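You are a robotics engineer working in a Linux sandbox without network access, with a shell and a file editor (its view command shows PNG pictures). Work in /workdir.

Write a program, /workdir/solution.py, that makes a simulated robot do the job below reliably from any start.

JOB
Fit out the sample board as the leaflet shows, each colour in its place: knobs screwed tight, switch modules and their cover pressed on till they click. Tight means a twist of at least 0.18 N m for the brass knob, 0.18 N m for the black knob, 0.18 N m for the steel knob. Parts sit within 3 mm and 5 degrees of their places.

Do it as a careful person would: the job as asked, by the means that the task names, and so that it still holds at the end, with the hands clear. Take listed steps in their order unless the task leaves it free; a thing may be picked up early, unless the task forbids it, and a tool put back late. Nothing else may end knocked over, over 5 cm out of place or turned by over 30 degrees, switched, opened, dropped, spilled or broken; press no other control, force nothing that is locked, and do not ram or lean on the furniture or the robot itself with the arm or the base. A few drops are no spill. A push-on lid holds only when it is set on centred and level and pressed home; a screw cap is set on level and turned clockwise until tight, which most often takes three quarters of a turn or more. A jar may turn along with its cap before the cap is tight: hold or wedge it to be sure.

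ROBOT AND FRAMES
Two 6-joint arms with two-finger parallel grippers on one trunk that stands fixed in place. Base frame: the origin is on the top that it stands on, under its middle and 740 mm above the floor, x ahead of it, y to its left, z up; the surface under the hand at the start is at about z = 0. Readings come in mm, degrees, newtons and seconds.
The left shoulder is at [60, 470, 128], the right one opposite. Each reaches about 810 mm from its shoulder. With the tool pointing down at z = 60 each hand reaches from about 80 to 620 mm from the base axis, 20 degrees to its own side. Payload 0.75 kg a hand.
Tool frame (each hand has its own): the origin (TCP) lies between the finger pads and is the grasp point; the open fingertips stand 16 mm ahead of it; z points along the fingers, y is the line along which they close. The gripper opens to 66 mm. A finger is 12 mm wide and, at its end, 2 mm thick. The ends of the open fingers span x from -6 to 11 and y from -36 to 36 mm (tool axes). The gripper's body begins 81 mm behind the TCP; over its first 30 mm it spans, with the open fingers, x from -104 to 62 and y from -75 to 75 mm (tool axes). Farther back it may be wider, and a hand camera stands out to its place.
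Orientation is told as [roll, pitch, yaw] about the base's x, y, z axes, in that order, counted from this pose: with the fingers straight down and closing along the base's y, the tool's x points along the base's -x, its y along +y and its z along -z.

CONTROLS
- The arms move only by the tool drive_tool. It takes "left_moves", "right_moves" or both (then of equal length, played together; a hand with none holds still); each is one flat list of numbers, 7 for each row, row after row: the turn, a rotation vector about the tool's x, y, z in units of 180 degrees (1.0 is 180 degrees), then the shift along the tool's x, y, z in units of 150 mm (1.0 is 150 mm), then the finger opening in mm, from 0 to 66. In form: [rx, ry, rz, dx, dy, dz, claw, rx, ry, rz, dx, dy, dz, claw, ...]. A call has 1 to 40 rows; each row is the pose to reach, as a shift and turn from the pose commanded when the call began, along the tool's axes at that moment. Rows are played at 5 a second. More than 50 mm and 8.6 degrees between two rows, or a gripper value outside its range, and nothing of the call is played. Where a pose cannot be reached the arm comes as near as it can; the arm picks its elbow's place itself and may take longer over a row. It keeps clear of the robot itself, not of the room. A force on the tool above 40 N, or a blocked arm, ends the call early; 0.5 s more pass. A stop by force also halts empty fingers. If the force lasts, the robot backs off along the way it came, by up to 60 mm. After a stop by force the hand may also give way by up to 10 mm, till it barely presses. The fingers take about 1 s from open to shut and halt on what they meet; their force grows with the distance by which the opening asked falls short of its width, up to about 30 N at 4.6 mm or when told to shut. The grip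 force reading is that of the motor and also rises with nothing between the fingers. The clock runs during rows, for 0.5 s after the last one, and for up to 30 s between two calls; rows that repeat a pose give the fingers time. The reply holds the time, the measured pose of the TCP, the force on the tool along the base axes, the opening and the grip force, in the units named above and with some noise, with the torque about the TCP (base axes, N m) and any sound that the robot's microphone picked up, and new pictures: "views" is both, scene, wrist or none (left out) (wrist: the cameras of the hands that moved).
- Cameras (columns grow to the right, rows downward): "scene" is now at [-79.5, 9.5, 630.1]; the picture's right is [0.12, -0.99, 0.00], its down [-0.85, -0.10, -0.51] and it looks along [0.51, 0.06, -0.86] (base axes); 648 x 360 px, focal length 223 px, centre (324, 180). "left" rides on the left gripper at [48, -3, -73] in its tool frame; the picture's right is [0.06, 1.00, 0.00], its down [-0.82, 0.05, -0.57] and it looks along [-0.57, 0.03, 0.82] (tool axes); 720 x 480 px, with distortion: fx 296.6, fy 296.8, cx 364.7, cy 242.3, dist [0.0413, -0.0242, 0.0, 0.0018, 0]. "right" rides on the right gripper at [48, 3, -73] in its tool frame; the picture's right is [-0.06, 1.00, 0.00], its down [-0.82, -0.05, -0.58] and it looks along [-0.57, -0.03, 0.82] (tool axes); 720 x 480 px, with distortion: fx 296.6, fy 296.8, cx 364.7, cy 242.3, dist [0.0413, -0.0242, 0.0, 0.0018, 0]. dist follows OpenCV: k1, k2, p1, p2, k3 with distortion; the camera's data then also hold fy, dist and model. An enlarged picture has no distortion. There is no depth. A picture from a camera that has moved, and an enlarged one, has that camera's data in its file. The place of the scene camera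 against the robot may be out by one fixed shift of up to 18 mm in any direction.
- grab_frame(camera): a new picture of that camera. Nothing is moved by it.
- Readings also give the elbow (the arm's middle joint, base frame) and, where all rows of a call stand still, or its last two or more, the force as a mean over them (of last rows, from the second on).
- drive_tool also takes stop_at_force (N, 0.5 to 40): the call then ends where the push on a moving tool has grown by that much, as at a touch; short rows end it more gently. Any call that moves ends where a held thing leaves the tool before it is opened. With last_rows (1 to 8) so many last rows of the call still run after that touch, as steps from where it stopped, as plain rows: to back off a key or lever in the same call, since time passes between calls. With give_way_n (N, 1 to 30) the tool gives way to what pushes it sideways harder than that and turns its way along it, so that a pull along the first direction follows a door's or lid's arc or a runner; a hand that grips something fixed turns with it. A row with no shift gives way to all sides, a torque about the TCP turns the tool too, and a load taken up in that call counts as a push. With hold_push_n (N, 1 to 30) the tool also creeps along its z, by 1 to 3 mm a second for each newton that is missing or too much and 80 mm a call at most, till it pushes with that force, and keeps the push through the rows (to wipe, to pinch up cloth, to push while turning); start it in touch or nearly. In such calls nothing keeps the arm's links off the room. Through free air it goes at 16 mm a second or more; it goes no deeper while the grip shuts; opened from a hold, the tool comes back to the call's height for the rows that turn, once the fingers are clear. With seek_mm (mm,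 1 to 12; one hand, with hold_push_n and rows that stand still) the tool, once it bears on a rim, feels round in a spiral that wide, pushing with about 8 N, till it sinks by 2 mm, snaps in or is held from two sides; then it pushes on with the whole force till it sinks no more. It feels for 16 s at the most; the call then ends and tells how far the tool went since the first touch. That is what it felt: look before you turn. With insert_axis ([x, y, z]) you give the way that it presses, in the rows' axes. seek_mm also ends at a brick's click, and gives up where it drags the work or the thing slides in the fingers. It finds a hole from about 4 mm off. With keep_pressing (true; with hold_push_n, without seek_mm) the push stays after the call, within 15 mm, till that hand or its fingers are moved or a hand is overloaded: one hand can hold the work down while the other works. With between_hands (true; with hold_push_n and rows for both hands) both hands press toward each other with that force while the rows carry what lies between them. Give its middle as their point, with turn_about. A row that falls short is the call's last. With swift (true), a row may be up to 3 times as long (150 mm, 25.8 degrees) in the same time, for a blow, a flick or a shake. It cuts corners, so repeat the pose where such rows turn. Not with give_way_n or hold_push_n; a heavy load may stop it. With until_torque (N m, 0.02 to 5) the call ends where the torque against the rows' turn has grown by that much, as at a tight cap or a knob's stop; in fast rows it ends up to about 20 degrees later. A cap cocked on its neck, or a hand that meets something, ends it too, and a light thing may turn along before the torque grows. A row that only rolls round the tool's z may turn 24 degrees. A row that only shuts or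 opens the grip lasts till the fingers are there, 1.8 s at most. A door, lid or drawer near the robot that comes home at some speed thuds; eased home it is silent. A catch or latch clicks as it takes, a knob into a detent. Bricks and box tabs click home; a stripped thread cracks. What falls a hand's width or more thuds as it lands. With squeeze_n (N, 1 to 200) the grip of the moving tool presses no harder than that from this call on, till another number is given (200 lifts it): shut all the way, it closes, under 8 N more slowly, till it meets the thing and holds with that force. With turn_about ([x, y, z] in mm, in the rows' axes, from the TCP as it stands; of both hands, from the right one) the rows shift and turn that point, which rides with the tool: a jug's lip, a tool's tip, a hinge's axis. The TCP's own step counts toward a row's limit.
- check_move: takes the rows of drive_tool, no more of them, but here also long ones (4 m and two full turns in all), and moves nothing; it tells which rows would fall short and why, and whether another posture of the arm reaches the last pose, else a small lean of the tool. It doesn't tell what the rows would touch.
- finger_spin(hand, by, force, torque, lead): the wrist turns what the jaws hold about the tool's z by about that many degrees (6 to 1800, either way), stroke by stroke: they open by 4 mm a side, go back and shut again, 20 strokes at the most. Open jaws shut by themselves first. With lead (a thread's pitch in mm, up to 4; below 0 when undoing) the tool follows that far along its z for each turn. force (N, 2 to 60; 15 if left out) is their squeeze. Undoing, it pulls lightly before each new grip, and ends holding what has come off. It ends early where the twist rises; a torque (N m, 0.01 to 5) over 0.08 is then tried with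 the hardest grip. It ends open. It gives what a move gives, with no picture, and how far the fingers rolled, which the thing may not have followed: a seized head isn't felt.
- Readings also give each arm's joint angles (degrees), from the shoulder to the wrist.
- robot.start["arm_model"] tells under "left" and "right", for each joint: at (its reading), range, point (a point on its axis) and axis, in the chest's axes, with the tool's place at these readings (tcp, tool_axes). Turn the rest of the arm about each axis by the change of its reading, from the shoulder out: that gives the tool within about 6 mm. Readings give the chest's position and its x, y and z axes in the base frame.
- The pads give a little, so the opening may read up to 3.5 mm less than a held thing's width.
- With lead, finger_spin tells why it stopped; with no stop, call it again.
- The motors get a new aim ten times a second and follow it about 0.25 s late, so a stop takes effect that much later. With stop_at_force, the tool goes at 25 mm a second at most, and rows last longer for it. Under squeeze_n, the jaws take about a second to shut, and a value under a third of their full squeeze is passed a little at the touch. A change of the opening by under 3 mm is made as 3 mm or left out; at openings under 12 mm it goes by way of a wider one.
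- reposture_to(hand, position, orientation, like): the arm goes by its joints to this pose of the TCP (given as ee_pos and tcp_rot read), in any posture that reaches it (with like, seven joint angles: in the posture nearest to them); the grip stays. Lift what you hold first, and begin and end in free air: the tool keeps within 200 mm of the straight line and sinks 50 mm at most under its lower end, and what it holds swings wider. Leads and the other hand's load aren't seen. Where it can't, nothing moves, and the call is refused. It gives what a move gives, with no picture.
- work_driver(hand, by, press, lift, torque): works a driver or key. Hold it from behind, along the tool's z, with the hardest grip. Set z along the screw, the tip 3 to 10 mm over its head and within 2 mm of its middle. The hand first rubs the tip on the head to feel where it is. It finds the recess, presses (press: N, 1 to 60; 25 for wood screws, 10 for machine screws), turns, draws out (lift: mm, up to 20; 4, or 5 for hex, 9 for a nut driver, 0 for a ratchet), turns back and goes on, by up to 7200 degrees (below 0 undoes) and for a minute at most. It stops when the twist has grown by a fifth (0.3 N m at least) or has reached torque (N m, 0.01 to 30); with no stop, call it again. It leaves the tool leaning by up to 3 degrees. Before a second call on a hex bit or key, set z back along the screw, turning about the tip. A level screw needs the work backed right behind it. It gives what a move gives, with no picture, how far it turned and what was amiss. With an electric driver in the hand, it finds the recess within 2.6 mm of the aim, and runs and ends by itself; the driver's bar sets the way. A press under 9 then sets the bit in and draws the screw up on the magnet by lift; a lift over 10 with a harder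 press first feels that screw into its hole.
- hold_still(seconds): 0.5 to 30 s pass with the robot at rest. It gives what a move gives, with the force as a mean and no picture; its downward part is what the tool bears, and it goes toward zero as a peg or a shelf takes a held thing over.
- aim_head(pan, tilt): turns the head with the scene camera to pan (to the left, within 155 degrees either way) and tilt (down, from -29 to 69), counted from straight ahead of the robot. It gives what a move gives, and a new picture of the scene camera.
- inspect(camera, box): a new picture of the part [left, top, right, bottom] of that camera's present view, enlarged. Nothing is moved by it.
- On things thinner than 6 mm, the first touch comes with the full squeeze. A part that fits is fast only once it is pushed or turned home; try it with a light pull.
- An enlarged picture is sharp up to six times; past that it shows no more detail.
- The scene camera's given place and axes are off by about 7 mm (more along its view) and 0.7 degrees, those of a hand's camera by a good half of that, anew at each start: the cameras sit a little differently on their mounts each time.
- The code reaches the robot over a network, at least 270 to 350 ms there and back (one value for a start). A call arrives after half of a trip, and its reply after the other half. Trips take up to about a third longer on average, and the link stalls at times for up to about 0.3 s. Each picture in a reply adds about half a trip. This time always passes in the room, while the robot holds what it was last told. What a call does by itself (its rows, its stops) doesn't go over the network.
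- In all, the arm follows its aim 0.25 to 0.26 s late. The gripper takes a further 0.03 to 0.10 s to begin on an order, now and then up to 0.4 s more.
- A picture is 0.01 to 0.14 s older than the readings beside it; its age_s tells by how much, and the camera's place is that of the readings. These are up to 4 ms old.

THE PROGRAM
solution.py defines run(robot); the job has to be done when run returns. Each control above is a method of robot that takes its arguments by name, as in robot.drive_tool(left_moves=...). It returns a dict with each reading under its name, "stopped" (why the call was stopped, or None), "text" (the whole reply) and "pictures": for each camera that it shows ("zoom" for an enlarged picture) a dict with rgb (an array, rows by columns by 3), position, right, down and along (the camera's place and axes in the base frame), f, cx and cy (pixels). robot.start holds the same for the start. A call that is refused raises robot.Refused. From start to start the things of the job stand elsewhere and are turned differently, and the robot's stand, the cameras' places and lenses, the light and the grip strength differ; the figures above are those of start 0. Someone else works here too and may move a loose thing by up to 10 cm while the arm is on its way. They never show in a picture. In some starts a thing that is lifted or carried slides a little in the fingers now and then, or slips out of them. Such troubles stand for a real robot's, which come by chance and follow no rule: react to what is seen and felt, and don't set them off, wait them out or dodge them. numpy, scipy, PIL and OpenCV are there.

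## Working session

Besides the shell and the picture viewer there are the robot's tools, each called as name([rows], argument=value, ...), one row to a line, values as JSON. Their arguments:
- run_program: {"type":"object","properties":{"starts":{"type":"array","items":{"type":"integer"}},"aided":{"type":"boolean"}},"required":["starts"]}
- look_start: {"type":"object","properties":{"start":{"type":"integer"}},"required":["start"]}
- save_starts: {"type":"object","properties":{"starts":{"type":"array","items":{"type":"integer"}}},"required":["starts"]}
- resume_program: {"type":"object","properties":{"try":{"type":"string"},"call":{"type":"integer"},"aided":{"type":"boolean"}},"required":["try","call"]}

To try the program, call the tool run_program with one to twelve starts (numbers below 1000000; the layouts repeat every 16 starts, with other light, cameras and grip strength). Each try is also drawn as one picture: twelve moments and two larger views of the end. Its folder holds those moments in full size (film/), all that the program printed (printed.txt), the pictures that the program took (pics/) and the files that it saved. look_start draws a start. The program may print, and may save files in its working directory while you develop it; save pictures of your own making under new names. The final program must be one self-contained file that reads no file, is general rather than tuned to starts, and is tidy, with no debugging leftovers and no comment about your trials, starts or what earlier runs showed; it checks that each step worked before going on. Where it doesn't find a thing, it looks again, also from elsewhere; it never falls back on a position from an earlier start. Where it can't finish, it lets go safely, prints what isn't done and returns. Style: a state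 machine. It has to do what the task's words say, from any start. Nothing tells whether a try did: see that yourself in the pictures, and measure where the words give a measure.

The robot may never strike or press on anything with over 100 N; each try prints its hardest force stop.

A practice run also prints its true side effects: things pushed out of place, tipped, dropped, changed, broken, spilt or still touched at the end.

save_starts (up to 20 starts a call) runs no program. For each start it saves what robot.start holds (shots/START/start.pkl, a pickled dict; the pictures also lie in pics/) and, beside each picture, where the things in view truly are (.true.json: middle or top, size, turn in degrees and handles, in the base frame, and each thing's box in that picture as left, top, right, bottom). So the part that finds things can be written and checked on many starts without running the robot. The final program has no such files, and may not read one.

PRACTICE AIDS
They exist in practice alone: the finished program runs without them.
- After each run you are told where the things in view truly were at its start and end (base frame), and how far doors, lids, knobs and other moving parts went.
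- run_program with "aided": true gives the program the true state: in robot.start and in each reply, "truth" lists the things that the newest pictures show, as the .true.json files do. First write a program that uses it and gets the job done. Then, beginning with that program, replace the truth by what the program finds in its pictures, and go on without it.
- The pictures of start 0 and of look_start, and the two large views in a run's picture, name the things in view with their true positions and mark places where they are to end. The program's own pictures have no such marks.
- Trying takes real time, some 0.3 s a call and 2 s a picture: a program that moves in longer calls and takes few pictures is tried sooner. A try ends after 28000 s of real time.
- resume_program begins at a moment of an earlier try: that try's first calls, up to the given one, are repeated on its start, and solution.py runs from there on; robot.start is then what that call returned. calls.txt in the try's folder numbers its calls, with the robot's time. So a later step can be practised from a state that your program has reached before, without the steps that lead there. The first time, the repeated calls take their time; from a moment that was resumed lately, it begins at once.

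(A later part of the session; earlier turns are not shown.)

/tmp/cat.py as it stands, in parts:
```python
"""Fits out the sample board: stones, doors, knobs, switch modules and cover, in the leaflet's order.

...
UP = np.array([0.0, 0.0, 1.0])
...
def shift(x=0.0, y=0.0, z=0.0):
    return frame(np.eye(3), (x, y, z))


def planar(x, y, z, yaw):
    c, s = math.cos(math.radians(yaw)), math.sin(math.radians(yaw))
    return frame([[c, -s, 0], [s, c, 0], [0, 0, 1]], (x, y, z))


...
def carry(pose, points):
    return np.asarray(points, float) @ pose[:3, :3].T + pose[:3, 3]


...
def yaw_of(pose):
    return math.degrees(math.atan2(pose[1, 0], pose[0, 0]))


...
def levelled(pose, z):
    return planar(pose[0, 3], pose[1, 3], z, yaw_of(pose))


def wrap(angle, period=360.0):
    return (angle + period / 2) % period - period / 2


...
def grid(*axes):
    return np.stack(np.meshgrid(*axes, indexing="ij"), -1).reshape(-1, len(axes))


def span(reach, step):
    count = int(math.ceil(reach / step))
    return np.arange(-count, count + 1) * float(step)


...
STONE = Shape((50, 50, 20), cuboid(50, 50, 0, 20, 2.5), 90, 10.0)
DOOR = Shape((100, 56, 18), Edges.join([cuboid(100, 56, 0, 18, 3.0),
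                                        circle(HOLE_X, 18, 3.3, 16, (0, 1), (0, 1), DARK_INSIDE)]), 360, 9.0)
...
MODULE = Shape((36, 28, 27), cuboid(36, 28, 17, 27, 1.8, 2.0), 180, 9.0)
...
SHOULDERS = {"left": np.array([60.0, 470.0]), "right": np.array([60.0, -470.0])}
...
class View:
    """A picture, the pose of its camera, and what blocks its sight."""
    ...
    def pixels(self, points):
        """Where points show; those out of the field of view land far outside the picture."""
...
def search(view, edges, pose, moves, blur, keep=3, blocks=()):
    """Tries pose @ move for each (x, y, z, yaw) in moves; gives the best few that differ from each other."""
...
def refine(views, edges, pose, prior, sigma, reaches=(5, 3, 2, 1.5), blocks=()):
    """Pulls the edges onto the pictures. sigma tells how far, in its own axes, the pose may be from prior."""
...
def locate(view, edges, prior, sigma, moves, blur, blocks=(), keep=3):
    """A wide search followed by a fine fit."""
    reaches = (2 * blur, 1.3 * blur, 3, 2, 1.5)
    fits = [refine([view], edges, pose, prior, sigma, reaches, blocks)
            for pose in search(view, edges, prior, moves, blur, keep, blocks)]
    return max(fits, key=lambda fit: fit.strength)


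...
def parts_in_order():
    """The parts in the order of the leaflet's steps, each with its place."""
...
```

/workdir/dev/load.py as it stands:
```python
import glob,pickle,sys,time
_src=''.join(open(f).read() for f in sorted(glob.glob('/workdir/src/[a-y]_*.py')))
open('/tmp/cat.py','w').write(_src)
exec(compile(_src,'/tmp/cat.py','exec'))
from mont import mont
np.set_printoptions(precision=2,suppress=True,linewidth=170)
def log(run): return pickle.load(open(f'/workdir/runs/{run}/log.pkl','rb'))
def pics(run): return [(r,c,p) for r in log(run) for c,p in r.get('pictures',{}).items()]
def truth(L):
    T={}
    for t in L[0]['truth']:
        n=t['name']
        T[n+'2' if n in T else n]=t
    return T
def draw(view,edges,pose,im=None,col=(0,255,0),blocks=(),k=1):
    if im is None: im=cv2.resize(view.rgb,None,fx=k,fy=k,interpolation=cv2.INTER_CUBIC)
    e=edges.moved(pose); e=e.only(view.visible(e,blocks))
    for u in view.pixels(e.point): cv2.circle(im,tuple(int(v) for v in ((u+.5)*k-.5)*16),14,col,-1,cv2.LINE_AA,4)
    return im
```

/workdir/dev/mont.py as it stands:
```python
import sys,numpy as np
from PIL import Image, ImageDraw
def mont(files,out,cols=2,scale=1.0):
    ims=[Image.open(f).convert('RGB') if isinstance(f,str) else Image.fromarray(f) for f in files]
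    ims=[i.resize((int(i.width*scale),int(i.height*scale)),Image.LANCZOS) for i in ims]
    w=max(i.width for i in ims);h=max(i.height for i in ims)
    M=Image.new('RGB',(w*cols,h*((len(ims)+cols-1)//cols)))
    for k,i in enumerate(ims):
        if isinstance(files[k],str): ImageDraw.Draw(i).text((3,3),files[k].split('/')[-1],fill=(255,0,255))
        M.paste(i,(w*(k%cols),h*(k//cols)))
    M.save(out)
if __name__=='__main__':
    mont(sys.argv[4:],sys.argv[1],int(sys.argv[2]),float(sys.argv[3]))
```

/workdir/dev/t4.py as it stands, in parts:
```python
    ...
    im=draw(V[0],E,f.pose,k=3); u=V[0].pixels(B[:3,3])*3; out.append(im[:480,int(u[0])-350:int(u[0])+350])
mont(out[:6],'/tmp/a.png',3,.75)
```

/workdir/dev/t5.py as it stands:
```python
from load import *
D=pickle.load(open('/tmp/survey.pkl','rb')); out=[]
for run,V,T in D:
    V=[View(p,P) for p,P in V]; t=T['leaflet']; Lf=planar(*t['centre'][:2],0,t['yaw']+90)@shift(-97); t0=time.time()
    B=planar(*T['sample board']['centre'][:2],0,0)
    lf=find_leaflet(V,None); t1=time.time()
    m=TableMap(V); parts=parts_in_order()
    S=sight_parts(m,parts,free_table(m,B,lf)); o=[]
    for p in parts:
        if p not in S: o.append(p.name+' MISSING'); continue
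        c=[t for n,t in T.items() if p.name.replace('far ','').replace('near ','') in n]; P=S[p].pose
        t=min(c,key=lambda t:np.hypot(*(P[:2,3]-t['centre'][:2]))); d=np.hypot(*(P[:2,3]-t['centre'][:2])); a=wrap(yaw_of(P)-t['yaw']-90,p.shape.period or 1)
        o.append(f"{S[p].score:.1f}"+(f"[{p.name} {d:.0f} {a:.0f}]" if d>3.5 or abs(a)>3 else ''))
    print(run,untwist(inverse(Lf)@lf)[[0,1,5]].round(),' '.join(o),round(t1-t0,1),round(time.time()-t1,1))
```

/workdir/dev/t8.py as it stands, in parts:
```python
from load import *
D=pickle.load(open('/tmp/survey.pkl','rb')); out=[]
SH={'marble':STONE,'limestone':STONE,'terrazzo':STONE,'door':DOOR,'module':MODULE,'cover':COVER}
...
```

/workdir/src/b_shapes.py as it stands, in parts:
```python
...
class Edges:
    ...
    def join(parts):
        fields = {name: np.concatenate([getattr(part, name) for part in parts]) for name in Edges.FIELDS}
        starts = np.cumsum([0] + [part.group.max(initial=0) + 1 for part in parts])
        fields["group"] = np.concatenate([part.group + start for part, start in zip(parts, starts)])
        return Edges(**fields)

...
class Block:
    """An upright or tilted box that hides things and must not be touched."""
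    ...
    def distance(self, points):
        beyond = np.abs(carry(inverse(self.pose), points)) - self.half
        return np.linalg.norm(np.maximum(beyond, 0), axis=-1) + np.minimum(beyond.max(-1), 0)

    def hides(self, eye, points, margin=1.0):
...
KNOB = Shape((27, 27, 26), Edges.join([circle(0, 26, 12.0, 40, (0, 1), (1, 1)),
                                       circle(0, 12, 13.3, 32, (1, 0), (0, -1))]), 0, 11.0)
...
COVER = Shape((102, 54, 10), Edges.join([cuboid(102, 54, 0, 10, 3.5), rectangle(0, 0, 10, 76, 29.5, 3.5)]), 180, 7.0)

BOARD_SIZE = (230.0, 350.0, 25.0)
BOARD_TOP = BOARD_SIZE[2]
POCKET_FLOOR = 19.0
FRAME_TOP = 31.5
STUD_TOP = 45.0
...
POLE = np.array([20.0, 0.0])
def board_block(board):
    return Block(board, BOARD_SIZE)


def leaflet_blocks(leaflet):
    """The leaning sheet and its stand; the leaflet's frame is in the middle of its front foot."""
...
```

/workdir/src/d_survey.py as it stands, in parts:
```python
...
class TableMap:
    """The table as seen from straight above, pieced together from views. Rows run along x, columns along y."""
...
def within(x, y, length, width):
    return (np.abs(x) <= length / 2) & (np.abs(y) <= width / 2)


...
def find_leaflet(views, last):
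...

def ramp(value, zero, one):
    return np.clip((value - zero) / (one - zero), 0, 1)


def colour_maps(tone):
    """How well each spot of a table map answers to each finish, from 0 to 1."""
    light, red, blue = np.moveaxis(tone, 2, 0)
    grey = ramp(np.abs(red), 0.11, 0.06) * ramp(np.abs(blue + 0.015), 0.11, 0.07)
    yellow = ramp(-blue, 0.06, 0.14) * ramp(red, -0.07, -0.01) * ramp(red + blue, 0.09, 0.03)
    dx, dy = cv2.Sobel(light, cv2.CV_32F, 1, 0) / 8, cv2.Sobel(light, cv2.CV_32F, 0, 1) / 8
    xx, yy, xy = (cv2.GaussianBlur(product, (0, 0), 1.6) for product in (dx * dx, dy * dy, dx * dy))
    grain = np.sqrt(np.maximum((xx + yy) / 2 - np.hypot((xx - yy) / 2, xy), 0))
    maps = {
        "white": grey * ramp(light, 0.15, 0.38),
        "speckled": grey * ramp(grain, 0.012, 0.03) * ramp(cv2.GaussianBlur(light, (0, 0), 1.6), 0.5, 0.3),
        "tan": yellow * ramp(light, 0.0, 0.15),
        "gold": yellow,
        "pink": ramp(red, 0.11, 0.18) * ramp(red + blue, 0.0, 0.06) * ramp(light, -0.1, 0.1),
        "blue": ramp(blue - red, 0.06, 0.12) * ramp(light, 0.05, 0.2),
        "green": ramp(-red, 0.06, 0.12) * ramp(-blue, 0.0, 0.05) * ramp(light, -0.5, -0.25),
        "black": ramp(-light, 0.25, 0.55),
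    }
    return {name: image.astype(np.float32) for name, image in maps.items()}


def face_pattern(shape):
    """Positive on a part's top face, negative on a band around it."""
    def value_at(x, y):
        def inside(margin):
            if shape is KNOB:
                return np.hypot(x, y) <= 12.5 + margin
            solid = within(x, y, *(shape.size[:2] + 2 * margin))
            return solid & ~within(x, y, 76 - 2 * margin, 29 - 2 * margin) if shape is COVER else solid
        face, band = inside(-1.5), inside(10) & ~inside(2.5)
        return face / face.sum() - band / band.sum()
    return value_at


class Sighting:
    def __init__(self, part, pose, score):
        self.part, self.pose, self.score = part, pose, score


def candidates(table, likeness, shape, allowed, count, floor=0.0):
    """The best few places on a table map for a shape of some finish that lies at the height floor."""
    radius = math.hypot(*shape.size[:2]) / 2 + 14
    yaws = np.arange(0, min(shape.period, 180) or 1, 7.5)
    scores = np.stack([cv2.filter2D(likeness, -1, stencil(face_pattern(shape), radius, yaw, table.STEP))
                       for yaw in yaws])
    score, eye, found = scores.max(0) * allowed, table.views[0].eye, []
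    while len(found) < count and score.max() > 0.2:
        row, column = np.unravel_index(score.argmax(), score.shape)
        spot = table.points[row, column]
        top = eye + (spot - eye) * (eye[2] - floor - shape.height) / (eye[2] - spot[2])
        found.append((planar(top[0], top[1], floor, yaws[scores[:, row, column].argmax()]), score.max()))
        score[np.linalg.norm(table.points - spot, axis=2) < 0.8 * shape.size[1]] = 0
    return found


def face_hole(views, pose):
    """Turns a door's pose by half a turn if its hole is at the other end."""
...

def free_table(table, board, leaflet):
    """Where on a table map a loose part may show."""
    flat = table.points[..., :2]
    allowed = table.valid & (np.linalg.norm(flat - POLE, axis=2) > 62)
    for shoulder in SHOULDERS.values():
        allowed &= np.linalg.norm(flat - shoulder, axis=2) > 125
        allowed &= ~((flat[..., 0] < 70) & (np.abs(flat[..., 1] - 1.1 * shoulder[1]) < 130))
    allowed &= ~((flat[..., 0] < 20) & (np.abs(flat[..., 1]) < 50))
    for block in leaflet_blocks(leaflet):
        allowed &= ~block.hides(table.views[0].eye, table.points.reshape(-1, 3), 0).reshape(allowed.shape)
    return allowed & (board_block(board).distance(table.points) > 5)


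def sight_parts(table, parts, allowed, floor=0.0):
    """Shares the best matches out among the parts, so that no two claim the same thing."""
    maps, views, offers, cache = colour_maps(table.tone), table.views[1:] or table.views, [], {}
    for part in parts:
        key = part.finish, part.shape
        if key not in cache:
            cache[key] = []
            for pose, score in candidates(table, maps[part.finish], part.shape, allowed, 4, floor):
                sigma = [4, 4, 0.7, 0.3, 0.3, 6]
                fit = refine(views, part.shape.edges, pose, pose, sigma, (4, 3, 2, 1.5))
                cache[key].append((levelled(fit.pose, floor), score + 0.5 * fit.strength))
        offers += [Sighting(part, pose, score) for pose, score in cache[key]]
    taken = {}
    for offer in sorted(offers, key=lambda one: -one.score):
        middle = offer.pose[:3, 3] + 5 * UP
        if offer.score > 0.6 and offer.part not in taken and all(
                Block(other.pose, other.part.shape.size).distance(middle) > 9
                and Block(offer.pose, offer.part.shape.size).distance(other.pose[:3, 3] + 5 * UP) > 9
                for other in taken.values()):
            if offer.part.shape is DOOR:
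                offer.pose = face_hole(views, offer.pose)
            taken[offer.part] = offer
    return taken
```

View /workdir/runs/009_start16/film.png

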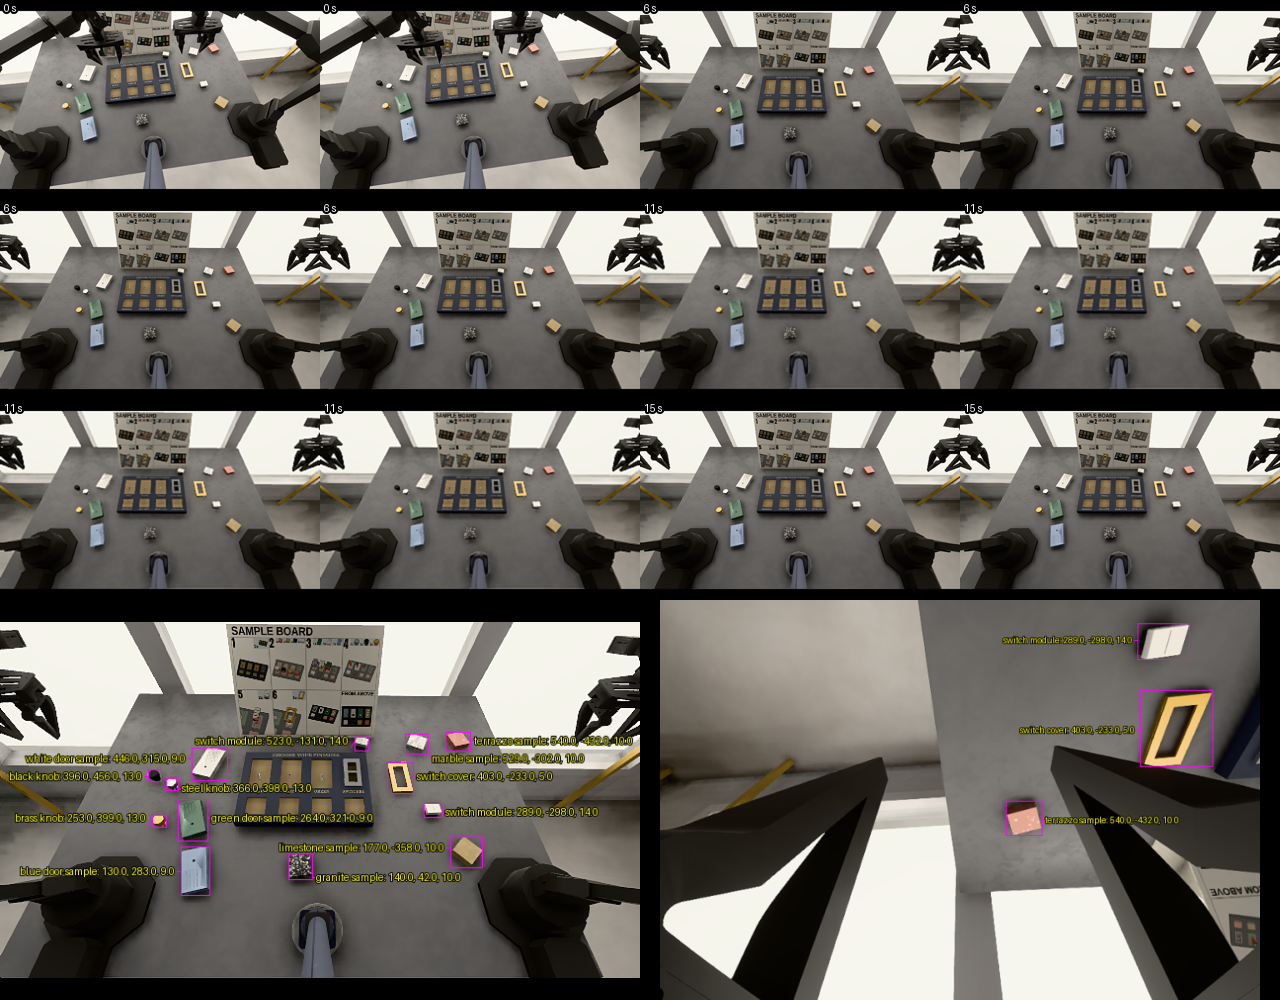

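```bash
cd /workdir/src; python3 - <<'E'
s=open('b_shapes.py').read()
s=s.replace("BOARD_SIZE = (230.0, 350.0, 25.0)","BOARD_SIZE = (230.0, 350.0, 25.4)").replace("FRAME_TOP = 31.5","FRAME_TOP = 31.6")
open('b_shapes.py','w').write(s)
s=open('d_survey.py').read()
a=s.index('def face_pattern'); b=s.index('class Sighting')
s=s[:a]+'''def footprint(shape, x, y, margin):
    if shape is KNOB:
        return np.hypot(x, y) <= 12.5 + margin
    return within(x, y, *(shape.size[:2] + 2 * margin))


def face_pattern(shape):
    """Positive on a part's top face, negative on a band around it."""
    def value_at(x, y):
        face, band = footprint(shape, x, y, -1.5), footprint(shape, x, y, 10) & ~footprint(shape, x, y, 2.5)
        if shape is COVER:
            face &= ~within(x, y, 78, 31)
        return face / face.sum() - band / band.sum()
    return value_at


def colour_score(table, likeness, shape, pose):
    """How much better a part's top answers to its finish than what lies just outside its silhouette."""
    eye = table.views[0].eye
    local = grid(span(80, 2), span(60, 2), [shape.height])
    points = carry(pose, local)
    values = table.at(likeness, eye + (points - eye) * (eye[2] - table.LEVEL) / (eye[2] - points[:, 2:]))
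    block = Block(pose, shape.size)
    behind = eye + 1.5 * (points - eye)
    band = block.hides(eye, behind, 9.0) & ~block.hides(eye, behind, 3.0)
    face = face_pattern(shape)(local[:, 0], local[:, 1]) > 0
    return math.sqrt(values[face].mean()) - 1.3 * values[band].mean()


'''+s[b:]
a=s.index('def sight_parts'); b=s.index('    taken = {}')
s=s[:a]+'''def sharpest(views, point):
    """The view that shows a point largest and farthest from its border."""
    def merit(view):
        at = view.pixels(point)
        return view.focal[0] * min(at.min(), (view.rgb.shape[1::-1] - at).min(), 60)
    return max(views, key=merit)


def sight_parts(table, parts, allowed, floor=0.0):
    """Shares the best matches out among the parts, so that no two claim the same thing."""
    maps, views, offers, cache = colour_maps(table.tone), table.views, [], {}
    for part in parts:
        shape, likeness = part.shape, maps[part.finish]
        if (part.finish, shape) not in cache:
            cache[part.finish, shape] = found = []
            moves = grid(span(9, 1.5), span(9, 1.5), [0], span(15, 3) if shape.period else [0])
            for pose, _ in candidates(table, likeness, shape, allowed, 4, floor):
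                view = sharpest(views, pose[:3, 3])
                blur = max(1.0, round(view.focal[0] / np.linalg.norm(pose[:3, 3] - view.eye), 1))
                fit = locate(view, shape.edges, pose, [6, 6, 0.5, 0.3, 0.3, 10], moves, blur, keep=2)
                found.append((levelled(fit.pose, floor), colour_score(table, likeness, shape, fit.pose)
                              + 0.5 * fit.strength))
        offers += [Sighting(part, pose, score) for pose, score in cache[part.finish, shape]]
'''+s[b:]
s=s.replace('''"speckled": grey * ramp(grain, 0.012, 0.03) * ramp''','''"speckled": ramp(np.hypot(red, blue), 0.2, 0.1) * ramp(grain, 0.018, 0.04) * ramp''')
s=s.replace("while len(found) < count and score.max() > 0.2:","while len(found) < count and score.max() > 0.12:")
s=s.replace("    allowed = table.valid & (np.linalg.norm(flat - POLE, axis=2) > 62)","    allowed = table.valid & (np.linalg.norm(flat - POLE, axis=2) > 62) & (np.abs(flat[..., 1]) < 590)")
open('d_survey.py','w').write(s)
E
cd ../dev; python3 t3.py >/dev/null; cat >> t5.py <<'E'
    maps=colour_maps(m.tone); fr=free_table(m,B,lf)&(np.min([np.linalg.norm(m.points[...,:2]-t['centre'][:2],axis=2) for t in T.values()],0)>55)
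    print('      false:',[(p.name,round(s.score,2),s.pose[:2,3].round()) for p,s in sight_parts(m,parts,fr).items()])
E
python3 t5.py
```

```text
009_start16 [ 1.  1. -0.] 1.5 0.9 1.5 1.4 1.4 1.4 1.4 1.3 1.4 1.3 1.5 1.5 1.5 0.4 4.2
      false: [('far switch module', np.float32(1.12), array([563., 150.])), ('black knob', np.float32(1.0), array([210., 278.])), ('brass knob', np.float32(0.9), array([ 346., -242.])), ('white door', np.float32(0.87), array([571.,  18.])), ('blue door', np.float32(0.75), array([ 88., 273.])), ('steel knob', np.float32(0.74), array([746., 439.])), ('near switch module', np.float32(0.71), array([ 759., -447.])), ('granite sample', np.float32(0.63), array([489., -37.])), ('green door', np.float32(0.62), array([314., 340.]))]
009_start17 [ 2. -0.  0.] 1.5 0.8 1.5 1.4 1.5 1.5 1.4 1.1[brass knob 26 -0] 1.3 1.4 1.5 1.4 1.5 0.3 4.0
      false: [('black knob', np.float32(1.05), array([332., 348.])), ('brass knob', np.float32(0.76), array([ 239., -299.])), ('blue door', np.float32(0.76), array([374., 369.])), ('steel knob', np.float32(0.74), array([ -92., -388.])), ('green door', np.float32(0.72), array([262., 306.])), ('far switch module', np.float32(0.66), array([ 747., -203.])), ('near switch module', np.float32(0.64), array([ 747., -444.])), ('granite sample', np.float32(0.64), array([474.,  59.]))]
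009_start18 [ 1. -0. -0.] 1.5 0.9 1.5 1.5 1.5 1.4 1.4 1.4 1.3 1.0 1.5[far switch module 5 0] 1.3 1.5 0.3 4.0
      false: [('far switch module', np.float32(0.97), array([455.,  50.])), ('brass knob', np.float32(0.92), array([ 406., -331.])), ('marble sample', np.float32(0.9), array([ 464., -248.])), ('white door', np.float32(0.81), array([195., 546.])), ('black knob', np.float32(0.75), array([150., 361.])), ('near switch module', np.float32(0.7), array([463., -49.])), ('green door', np.float32(0.67), array([263., 398.])), ('granite sample', np.float32(0.67), array([620., 170.])), ('blue door', np.float32(0.62), array([ 83., 249.])), ('switch cover', np.float32(0.62), array([ 516., -362.])), ('steel knob', np.float32(0.61), array([284., 522.]))]
009_start19 [ 2.  0. -0.] 1.5 0.6[granite sample 23 12] 1.5 1.4 1.5 1.5 1.4 1.4 1.4 1.4 1.5 1.4 1.3 0.4 4.2
      false: [('far switch module', np.float32(1.06), array([464.,  50.])), ('black knob', np.float32(1.02), array([314., 341.])), ('brass knob', np.float32(0.84), array([ 387., -183.])), ('white door', np.float32(0.83), array([480., -89.])), ('steel knob', np.float32(0.82), array([648., 452.])), ('blue door', np.float32(0.69), array([ 32., 188.])), ('near switch module', np.float32(0.66), array([371., 529.])), ('granite sample', np.float32(0.65), array([620., 171.])), ('green door', np.float32(0.63), array([411., 408.]))]
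009_start20 [ 3.  0. -0.] 1.5 1.1 1.4 1.5 1.4 1.5 1.4 1.4 1.3 1.3 1.5 1.5 1.4 0.3 3.8
      false: [('black knob', np.float32(1.02), array([351., 379.])), ('brass knob', np.float32(0.81), array([ 249., -455.])), ('green door', np.float32(0.76), array([331., 475.])), ('steel knob', np.float32(0.76), array([696., 501.])), ('blue door', np.float32(0.71), array([137., 206.])), ('far switch module', np.float32(0.71), array([700., 271.])), ('near switch module', np.float32(0.69), array([ 699., -267.])), ('marble sample', np.float32(0.61), array([413., 590.]))]
009_start21 [ 1.  1. -0.] 1.5 1.1 1.5 1.4 1.4 1.5 1.4 1.4 1.3 1.4 1.5 1.5 1.2 0.3 3.8
      false: [('far switch module', np.float32(1.06), array([545., 179.])), ('black knob', np.float32(0.96), array([205., 285.])), ('steel knob', np.float32(0.75), array([743., 440.])), ('near switch module', np.float32(0.68), array([ 755., -444.])), ('green door', np.float32(0.68), array([323., 285.])), ('brass knob', np.float32(0.67), array([537., 151.])), ('switch cover', np.float32(0.62), array([ 553., -229.]))]
009_start22 [ 2.  0. -0.] 1.5 1.0 1.4 1.5 1.5 1.4 1.3 1.4 1.3 1.4 1.5 1.4 1.5 0.4 4.2
      false: [('black knob', np.float32(0.82), array([  6., 207.])), ('brass knob', np.float32(0.79), array([ 112., -246.])), ('blue door', np.float32(0.74), array([419., 281.])), ('far switch module', np.float32(0.72), array([748., 440.])), ('steel knob', np.float32(0.71), array([-90., 390.])), ('near switch module', np.float32(0.68), array([ -93., -381.])), ('limestone sample', np.float32(0.65), array([ 539., -176.])), ('green door', np.float32(0.63), array([ 90., 284.]))]
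009_start23 [ 2. -0.  0.] 1.5 1.1 1.4 1.5 1.4 1.4 1.3 1.3 1.3 1.3 1.4 1.4 1.4 0.3 3.8
      false: [('black knob', np.float32(0.95), array([452., 364.])), ('blue door', np.float32(0.83), array([226., 285.])), ('far switch module', np.float32(0.78), array([ 745., -529.])), ('brass knob', np.float32(0.75), array([ 463., -366.])), ('steel knob', np.float32(0.74), array([ -93., -389.])), ('near switch module', np.float32(0.73), array([748., 348.])), ('switch cover', np.float32(0.66), array([529.,  80.])), ('green door', np.float32(0.63), array([565., 399.])), ('granite sample', np.float32(0.62), array([ 474., -133.]))]
005_start1 [ 2. -0.  0.] 1.5 0.9 1.5 1.5 1.5 1.5 1.4 1.4 1.3 1.3 1.5 1.4 1.5 0.4 4.0
      false: [('black knob', np.float32(1.04), array([332., 348.])), ('steel knob', np.float32(1.02), array([526., 175.])), ('brass knob', np.float32(0.98), array([ 225., -374.])), ('far switch module', np.float32(0.79), array([ -93., -380.])), ('near switch module', np.float32(0.77), array([-93., 382.])), ('switch cover', np.float32(0.77), array([ 268., -308.])), ('blue door', np.float32(0.75), array([374., 369.])), ('granite sample', np.float32(0.74), array([475., -26.])), ('green door', np.float32(0.72), array([262., 306.]))]
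005_start4 [ 1. -1.  0.] 1.5 1.1 1.5 1.4 1.4 1.5 1.3 1.4 1.3 1.4 1.4 1.4 1.4 0.3 3.3
      false: [('far switch module', np.float32(0.99), array([494., 115.])), ('black knob', np.float32(0.96), array([299., 437.])), ('near switch module', np.float32(0.91), array([ 497., -194.])), ('white door', np.float32(0.85), array([512., -21.])), ('brass knob', np.float32(0.83), array([ 219., -439.])), ('green door', np.float32(0.74), array([329., 474.])), ('marble sample', np.float32(0.73), array([ 500., -153.])), ('blue door', np.float32(0.7), array([136., 205.])), ('granite sample', np.float32(0.69), array([665., 249.])), ('steel knob', np.float32(0.68), array([348., 213.]))]
005_start9 [ 0. -0. -0.] 1.5 1.0 1.5 1.4 1.4 1.4 1.3 1.3 1.4 1.4 1.4 1.4 1.4 0.3 4.0
      false: [('far switch module', np.float32(0.99), array([536.,  55.])), ('black knob', np.float32(0.96), array([452., 367.])), ('marble sample', np.float32(0.93), array([ 545., -244.])), ('brass knob', np.float32(0.93), array([ 163., -244.])), ('blue door', np.float32(0.73), array([291., 321.])), ('granite sample', np.float32(0.71), array([488., -88.])), ('green door', np.float32(0.71), array([511., 462.])), ('switch cover', np.float32(0.7), array([ 170., -342.])), ('steel knob', np.float32(0.69), array([539., -38.])), ('near switch module', np.float32(0.64), array([ 747., -484.]))]
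005_start15 [ 1.  1. -0.] 1.5 1.0 1.5 1.4 1.5 1.4 1.4 1.3 0.9[black knob 386 -0] 1.4 1.4 1.3 1.5 0.3 3.8
      false: [('far switch module', np.float32(1.02), array([464., 150.])), ('black knob', np.float32(0.95), array([132., 286.])), ('brass knob', np.float32(0.87), array([ 383., -318.])), ('marble sample', np.float32(0.81), array([ 464., -121.])), ('steel knob', np.float32(0.78), array([649., 546.])), ('near switch module', np.float32(0.67), array([ 376., -556.])), ('green door', np.float32(0.65), array([249., 291.])), ('granite sample', np.float32(0.63), array([388., 109.])), ('blue door', np.float32(0.62), array([238., 368.]))]
```

```bash
cd /workdir/src; python3 - <<'E'
s=open('d_survey.py').read()
a=s.index('def free_table'); b=s.index('def sharpest')
s=s[:a]+'''def clear_of_robot(table):
    flat = table.points[..., :2]
    allowed = table.valid & (np.linalg.norm(flat - POLE, axis=2) > 62) & (np.abs(flat[..., 1]) < 590)
    for shoulder in SHOULDERS.values():
        allowed &= np.linalg.norm(flat - shoulder, axis=2) > 125
        allowed &= ~((flat[..., 0] < 70) & (np.abs(flat[..., 1] - 1.1 * shoulder[1]) < 130))
    return allowed & ~((flat[..., 0] < 20) & (np.abs(flat[..., 1]) < 50))


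'''+s[b:]
a=s.index('def sight_parts'); b=s.index('def ramp') if s.index('def ramp')>a else len(s)
s=s[:a]+'''def sight_parts(table, parts, masks, solids, floor=0.0):
    """Finds parts that stand at the height floor. Blocks in masks are blanked out; no part can be inside solids."""
    eye, points = table.views[0].eye, table.points.reshape(-1, 3)
    blank, allowed = np.zeros(len(points), bool), clear_of_robot(table).ravel()
    for block in masks:
        blank |= block.hides(eye, eye + 1.5 * (points - eye), 1.5) & (block.distance(points) < 40)
    for block in solids:
        allowed &= ~block.hides(eye, points, -3.0)
    blank, allowed = blank.reshape(table.valid.shape), (allowed & ~blank).reshape(table.valid.shape)
    maps, offers, cache = colour_maps(table.tone), [], {}
    for part in parts:
        key = part.finish, part.shape
        if key not in cache:
            cache[key] = matches(table, maps[part.finish] * ~blank, part, allowed, floor)
        offers += [Sighting(part, pose, score) for pose, score in cache[key]
                   if all(block.distance(pose[:3, 3] + 3 * UP) > 0.3 * part.shape.size[1] for block in solids)]
    taken = {}
    for offer in sorted(offers, key=lambda one: -one.score):
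        if offer.score > 0.85 and offer.part not in taken and not any(
                offer.overlaps(other, eye) or other.overlaps(offer, eye) for other in taken.values()):
            if offer.part.shape is DOOR:
                offer.pose = face_hole(table.views, offer.pose)
            taken[offer.part] = offer
    return taken


def matches(table, likeness, part, allowed, floor):
    """Poses and scores of the things on a table map that look most like a part."""
    shape, found = part.shape, []
    moves = grid(span(12, 1.5), span(12, 1.5), [0], span(15, 3) if shape.period else [0])
    for rough, _ in candidates(table, likeness, shape, allowed, 4, floor):
        view = sharpest(table.views, rough[:3, 3])
        blur = max(1.0, round(view.focal[0] / np.linalg.norm(rough[:3, 3] - view.eye), 1))
        for pose in search(view, shape.edges, rough, moves, blur):
            fit = refine([view], shape.edges, pose, pose, [4, 4, 0.5, 0.3, 0.3, 6], (2 * blur, 2, 1.5))
            score = colour_score(table, likeness, part, fit.pose) + 0.5 * fit.strength
            found.append((levelled(fit.pose, floor), score))
    return found


'''+s[b:]
s=s.replace('''        self.part, self.pose, self.score = part, pose, score
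''','''        self.part, self.pose, self.score = part, pose, score

    def overlaps(self, other, eye):
        top = self.pose[:3, 3] + self.part.shape.height * UP
        return Block(other.pose, other.part.shape.size).hides(eye, (eye + 1.5 * (top - eye))[None], 5.0)[0]
''')
s=s.replace("def colour_score(table, likeness, shape, pose):","def colour_score(table, likeness, part, pose):")
s=s.replace("    eye = table.views[0].eye\n    local = grid(span(80, 2)","    eye, shape = table.views[0].eye, part.shape\n    spill = 6.0 if part.finish == \"speckled\" else 3.0\n    local = grid(span(80, 2)")
s=s.replace("block.hides(eye, behind, 9.0) & ~block.hides(eye, behind, 3.0)","block.hides(eye, behind, spill + 6) & ~block.hides(eye, behind, spill)")
s=s.replace("ramp(-blue, 0.06, 0.14)","ramp(-blue, 0.06, 0.11)")
open('d_survey.py','w').write(s)
E
cd ../dev; cat > t5.py <<'E'
from load import *
D=pickle.load(open('/tmp/survey.pkl','rb')); out=[]
for run,V,T in D:
    V=[View(p,P) for p,P in V]; t=T['leaflet']; Lf=planar(*t['centre'][:2],0,t['yaw']+90)@shift(-97); t0=time.time()
    B=planar(*T['sample board']['centre'][:2],0,0)
    lf=find_leaflet(V,None); t1=time.time()
    m=TableMap(V); parts=parts_in_order(); sol=leaflet_blocks(lf)+[board_block(B)]
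    S=sight_parts(m,parts,[board_block(B)],sol); o=[]
    for p in parts:
        if p not in S: o.append(p.name+' MISSING'); continue
        c=[t for n,t in T.items() if p.name.replace('far ','').replace('near ','') in n]; P=S[p].pose
        t=min(c,key=lambda t:np.hypot(*(P[:2,3]-t['centre'][:2]))); d=np.hypot(*(P[:2,3]-t['centre'][:2])); a=wrap(yaw_of(P)-t['yaw']-90,p.shape.period or 1)
        o.append(f"{S[p].score:.1f}"+(f"[{p.name} {d:.0f} {a:.0f}]" if d>3.5 or abs(a)>3 else ''))
    t2=time.time()
    F=sight_parts(m,parts,[board_block(B)]+[Block(s.pose,p.shape.size) for p,s in S.items()],sol)
    print(run,' '.join(o),round(t2-t1,1),'F:',[f'{p.name} {s.score:.2f}' for p,s in F.items()])
E
python3 t5.py
```

```text
009_start16 1.5 1.2 1.5 1.4 1.4 1.4 1.4 1.3 1.4 1.4 1.5 1.5 1.5 5.0 F: []
009_start17 1.5 1.2 1.5 1.4 1.5 1.5 1.4 1.3 1.3 1.4 1.5 1.4 1.5 5.0 F: []
009_start18 1.5 1.2 1.5 1.5 1.5 1.4 1.4 1.4 1.3 1.0 1.5[far switch module 5 0] 1.3 1.5 4.7 F: []
009_start19 1.5 0.9[granite sample 22 -0] 1.5 1.4 1.5 1.5 1.4 1.4 1.4 1.4 1.5 1.4 1.3 4.7 F: []
009_start20 1.5 1.3 1.4 1.5 1.4 1.5 1.4 1.3 1.3 1.3 1.5 1.5 1.4 4.6 F: ['black knob 1.01']
009_start21 1.5 1.3 1.5 1.4 1.4 1.5 1.4 1.4 1.3 1.4 1.5 1.5 1.3 4.4 F: ['black knob 0.89']
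009_start22 1.5 1.3 1.4 1.5 1.5 1.4 1.3 1.4 1.3 1.4 1.5 1.4 1.5 4.4 F: ['black knob 0.91']
009_start23 1.5 1.3 1.4 1.5 1.4 1.4 1.3 1.3 1.3 1.3 1.4 1.4 1.4 4.7 F: []
005_start1 1.5 1.2 1.5 1.5 1.5 1.5 1.4 1.4 1.3 1.3 1.5 1.4 1.5 4.5 F: ['black knob 0.87']
005_start4 1.5 1.2 1.5 1.5 1.4 1.5 1.3 1.4 1.3 1.4 1.4 1.4 1.4 4.6 F: ['black knob 0.87']
005_start9 1.5 1.3 1.5 1.4 1.4 1.4 1.3 1.4 1.4 1.4 1.4 1.4 1.4 4.4 F: []
005_start15 1.5 1.3 1.5 1.4 1.5 1.4 1.4 1.3 black knob MISSING 1.4 1.4[far switch module 1 5] 1.3 1.5 4.8 F: []
```

```bash
cd /workdir/dev; ls ../src; cat > t6.py <<'E'
from load import *
D=pickle.load(open('/tmp/survey.pkl','rb')); out=[]
for k,name,fin,sh in [(3,'granite sample','speckled',STONE),(11,'black knob','black',KNOB),(2,'steel knob','white',KNOB),(2,'switch module','white',MODULE)]:
    run,V,T=D[k]; V=[View(p,P) for p,P in V]; t=T[name]; P=planar(*t['centre'][:2],0,t['yaw']+90)
    m=TableMap(V); mp=colour_maps(m.tone)[fin]
    v=sharpest(V,P[:3,3]); u=(v.pixels(P[:3,3]+[0,0,10])*3).astype(int)+200
    im=np.pad(draw(v,sh.edges,P,k=3),((200,200),(200,200),(0,0)))[u[1]-130:u[1]+130,u[0]-170:u[0]+170]
    g=m.at(mp,carry(shift(*P[:3,3]),grid(-span(65,.5),-span(85,.5),[0])).reshape(261,341,3))
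    out+=[im,np.dstack([(g*255).astype(np.uint8)]*3)]
mont(out,'/tmp/a.png',4,.9)
E
python3 t6.py
```

```text
a_base.py
b_shapes.py
c_view.py
d_survey.py
e_parts.py
```

View /tmp/a.png

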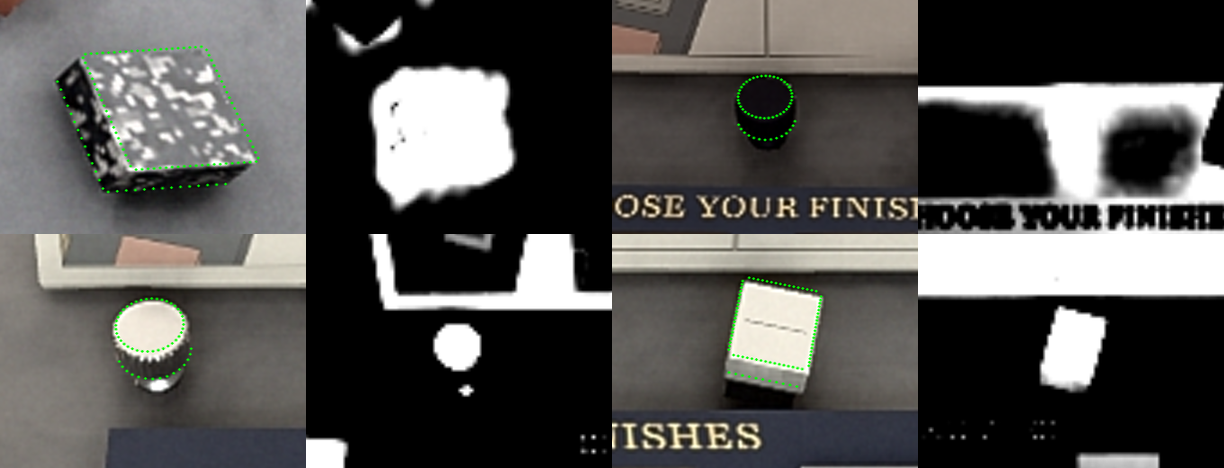

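```bash
cd /workdir/src; python3 - <<'E'
s=open('d_survey.py').read()
s=s.replace('''        "black": ramp(-light, 0.25, 0.55),''','''        "black": ramp(np.minimum(around, 0) - light, 0.2, 0.5) * ramp(red - blue, 0.3, 0.15) * ramp(red, -0.4, -0.25),''')
s=s.replace('''    maps = {
        "white"''','''    around = cv2.medianBlur(np.clip(128 + 80 * light, 0, 255).astype(np.uint8), 31) / 80 - 1.6
    maps = {
        "white"''')
s=s.replace("def colour_score(table, likeness, part, pose):","def colour_score(table, likeness, bare, part, pose):")
s=s.replace('''    values = table.at(likeness, eye + (points - eye) * (eye[2] - table.LEVEL) / (eye[2] - points[:, 2:]))
''','''    spots = eye + (points - eye) * (eye[2] - table.LEVEL) / (eye[2] - points[:, 2:])
''')
s=s.replace("    return math.sqrt(values[face].mean()) - 1.3 * values[band].mean()","    return math.sqrt(table.at(likeness, spots[face]).mean()) - 1.3 * table.at(likeness * bare, spots[band]).mean()")
a=s.index("    blank, allowed = np.zeros(len(points)"); b=s.index("    maps, offers, cache")
s=s[:a]+'''    blank, bare = np.zeros(len(points), bool), clear_of_robot(table).ravel()
    for block in masks:
        blank |= block.hides(eye, eye + 1.5 * (points - eye), 1.5) & (block.distance(points) < 40)
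    for block in solids:
        bare &= ~block.hides(eye, eye + 1.035 * (points - eye), 0.0)
    blank, bare = blank.reshape(table.valid.shape), (bare & ~blank).reshape(table.valid.shape)
'''+s[b:]
s=s.replace("cache[key] = matches(table, maps[part.finish] * ~blank, part, allowed, floor)","cache[key] = matches(table, maps[part.finish] * ~blank, bare, part, floor)")
s=s.replace("def matches(table, likeness, part, allowed, floor):","def matches(table, likeness, bare, part, floor):")
s=s.replace("moves = grid(span(12, 1.5), span(12, 1.5), [0], span(15, 3) if shape.period else [0])","moves = grid(span(16, 1.6), span(16, 1.6), [0], span(15, 3) if shape.period else [0])")
s=s.replace("candidates(table, likeness, shape, allowed, 4, floor)","candidates(table, likeness * bare, shape, 3, floor)")
s=s.replace("search(view, shape.edges, rough, moves, blur):","search(view, shape.edges, rough, moves, blur, 5):")
s=s.replace("colour_score(table, likeness, part, fit.pose)","colour_score(table, likeness, bare, part, fit.pose)")
s=s.replace("def candidates(table, likeness, shape, allowed, count, floor=0.0):","def candidates(table, likeness, shape, count, floor):")
s=s.replace("scores.max(0) * allowed,","scores.max(0),")
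s=s.replace("candidates(table, likeness * bare, shape, 3, floor)","candidates(table, likeness * bare, shape, 5 if part.finish == \"white\" else 3, floor)")
open('d_survey.py','w').write(s)
E
cd ../dev; python3 t5.py
```

```text
009_start16 1.5 0.9[granite sample 13 -5] 1.5 1.4 1.4 1.4 1.4 1.4 1.4 1.4 1.5 1.5 1.5 4.7 F: ['white door 1.02', 'marble sample 0.91', 'black knob 0.90']
009_start17 1.5 granite sample MISSING 1.5 1.4 1.5 1.5 1.4 1.3 1.4 1.4 1.5 1.4 1.5 4.9 F: ['marble sample 1.00', 'black knob 0.95']
009_start18 1.5 1.2 1.5 1.5 1.5 1.4 1.4 1.4 1.3 1.3 1.5 1.5[near switch module 5 -0] 1.5 5.1 F: ['steel knob 0.88']
009_start19 1.5 1.0[granite sample 15 1] 1.5 1.4 1.5 1.5 1.4 1.4 1.4 1.4 1.5 1.4 1.4 4.9 F: ['marble sample 0.87']
009_start20 1.5 1.3 1.4 1.5 1.4 1.5 1.4 1.4 1.3 1.3 1.5 1.5 1.4 5.0 F: ['far switch module 1.06', 'near switch module 0.87']
009_start21 1.5 1.3 1.5 1.4 1.4 1.5 1.4 1.4 1.3 1.4 1.5 1.5 1.3 4.8 F: ['white door 1.00', 'marble sample 0.89']
009_start22 1.5 1.3 1.4 1.5 1.5 1.4 1.3 1.4 1.3 1.4 1.5 1.4[near switch module 4 -1] 1.5 4.7 F: ['white door 1.02', 'brass knob 0.94', 'black knob 0.91', 'marble sample 0.90']
009_start23 1.5 1.3 1.4 1.5 1.4 1.4 1.3 1.4 1.3 1.3 1.4 1.4 1.4 4.8 F: ['steel knob 0.86', 'black knob 0.85']
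005_start1 1.5 1.2 1.5 1.5 1.5 1.5 1.4 1.4 1.4 1.3 1.5 1.4 1.5 4.9 F: ['white door 1.02', 'steel knob 0.97', 'marble sample 0.92', 'far switch module 0.89']
005_start4 1.5 1.2 1.5 1.5 1.4 1.5 1.3 1.4 1.3 1.4 1.4 1.4 1.4 5.1 F: ['steel knob 1.02', 'far switch module 0.98', 'near switch module 0.89']
005_start9 1.5 1.3 1.5 1.4 1.4 1.4 1.3 1.4 1.4 1.4 1.4 1.4 1.4 4.9 F: ['steel knob 1.12']
005_start15 1.5 1.3 1.5 1.4 1.5 1.4 1.4 1.3 1.2 1.4 1.5 1.4 1.5 4.8 F: ['marble sample 1.04', 'white door 1.01', 'black knob 0.88']
```

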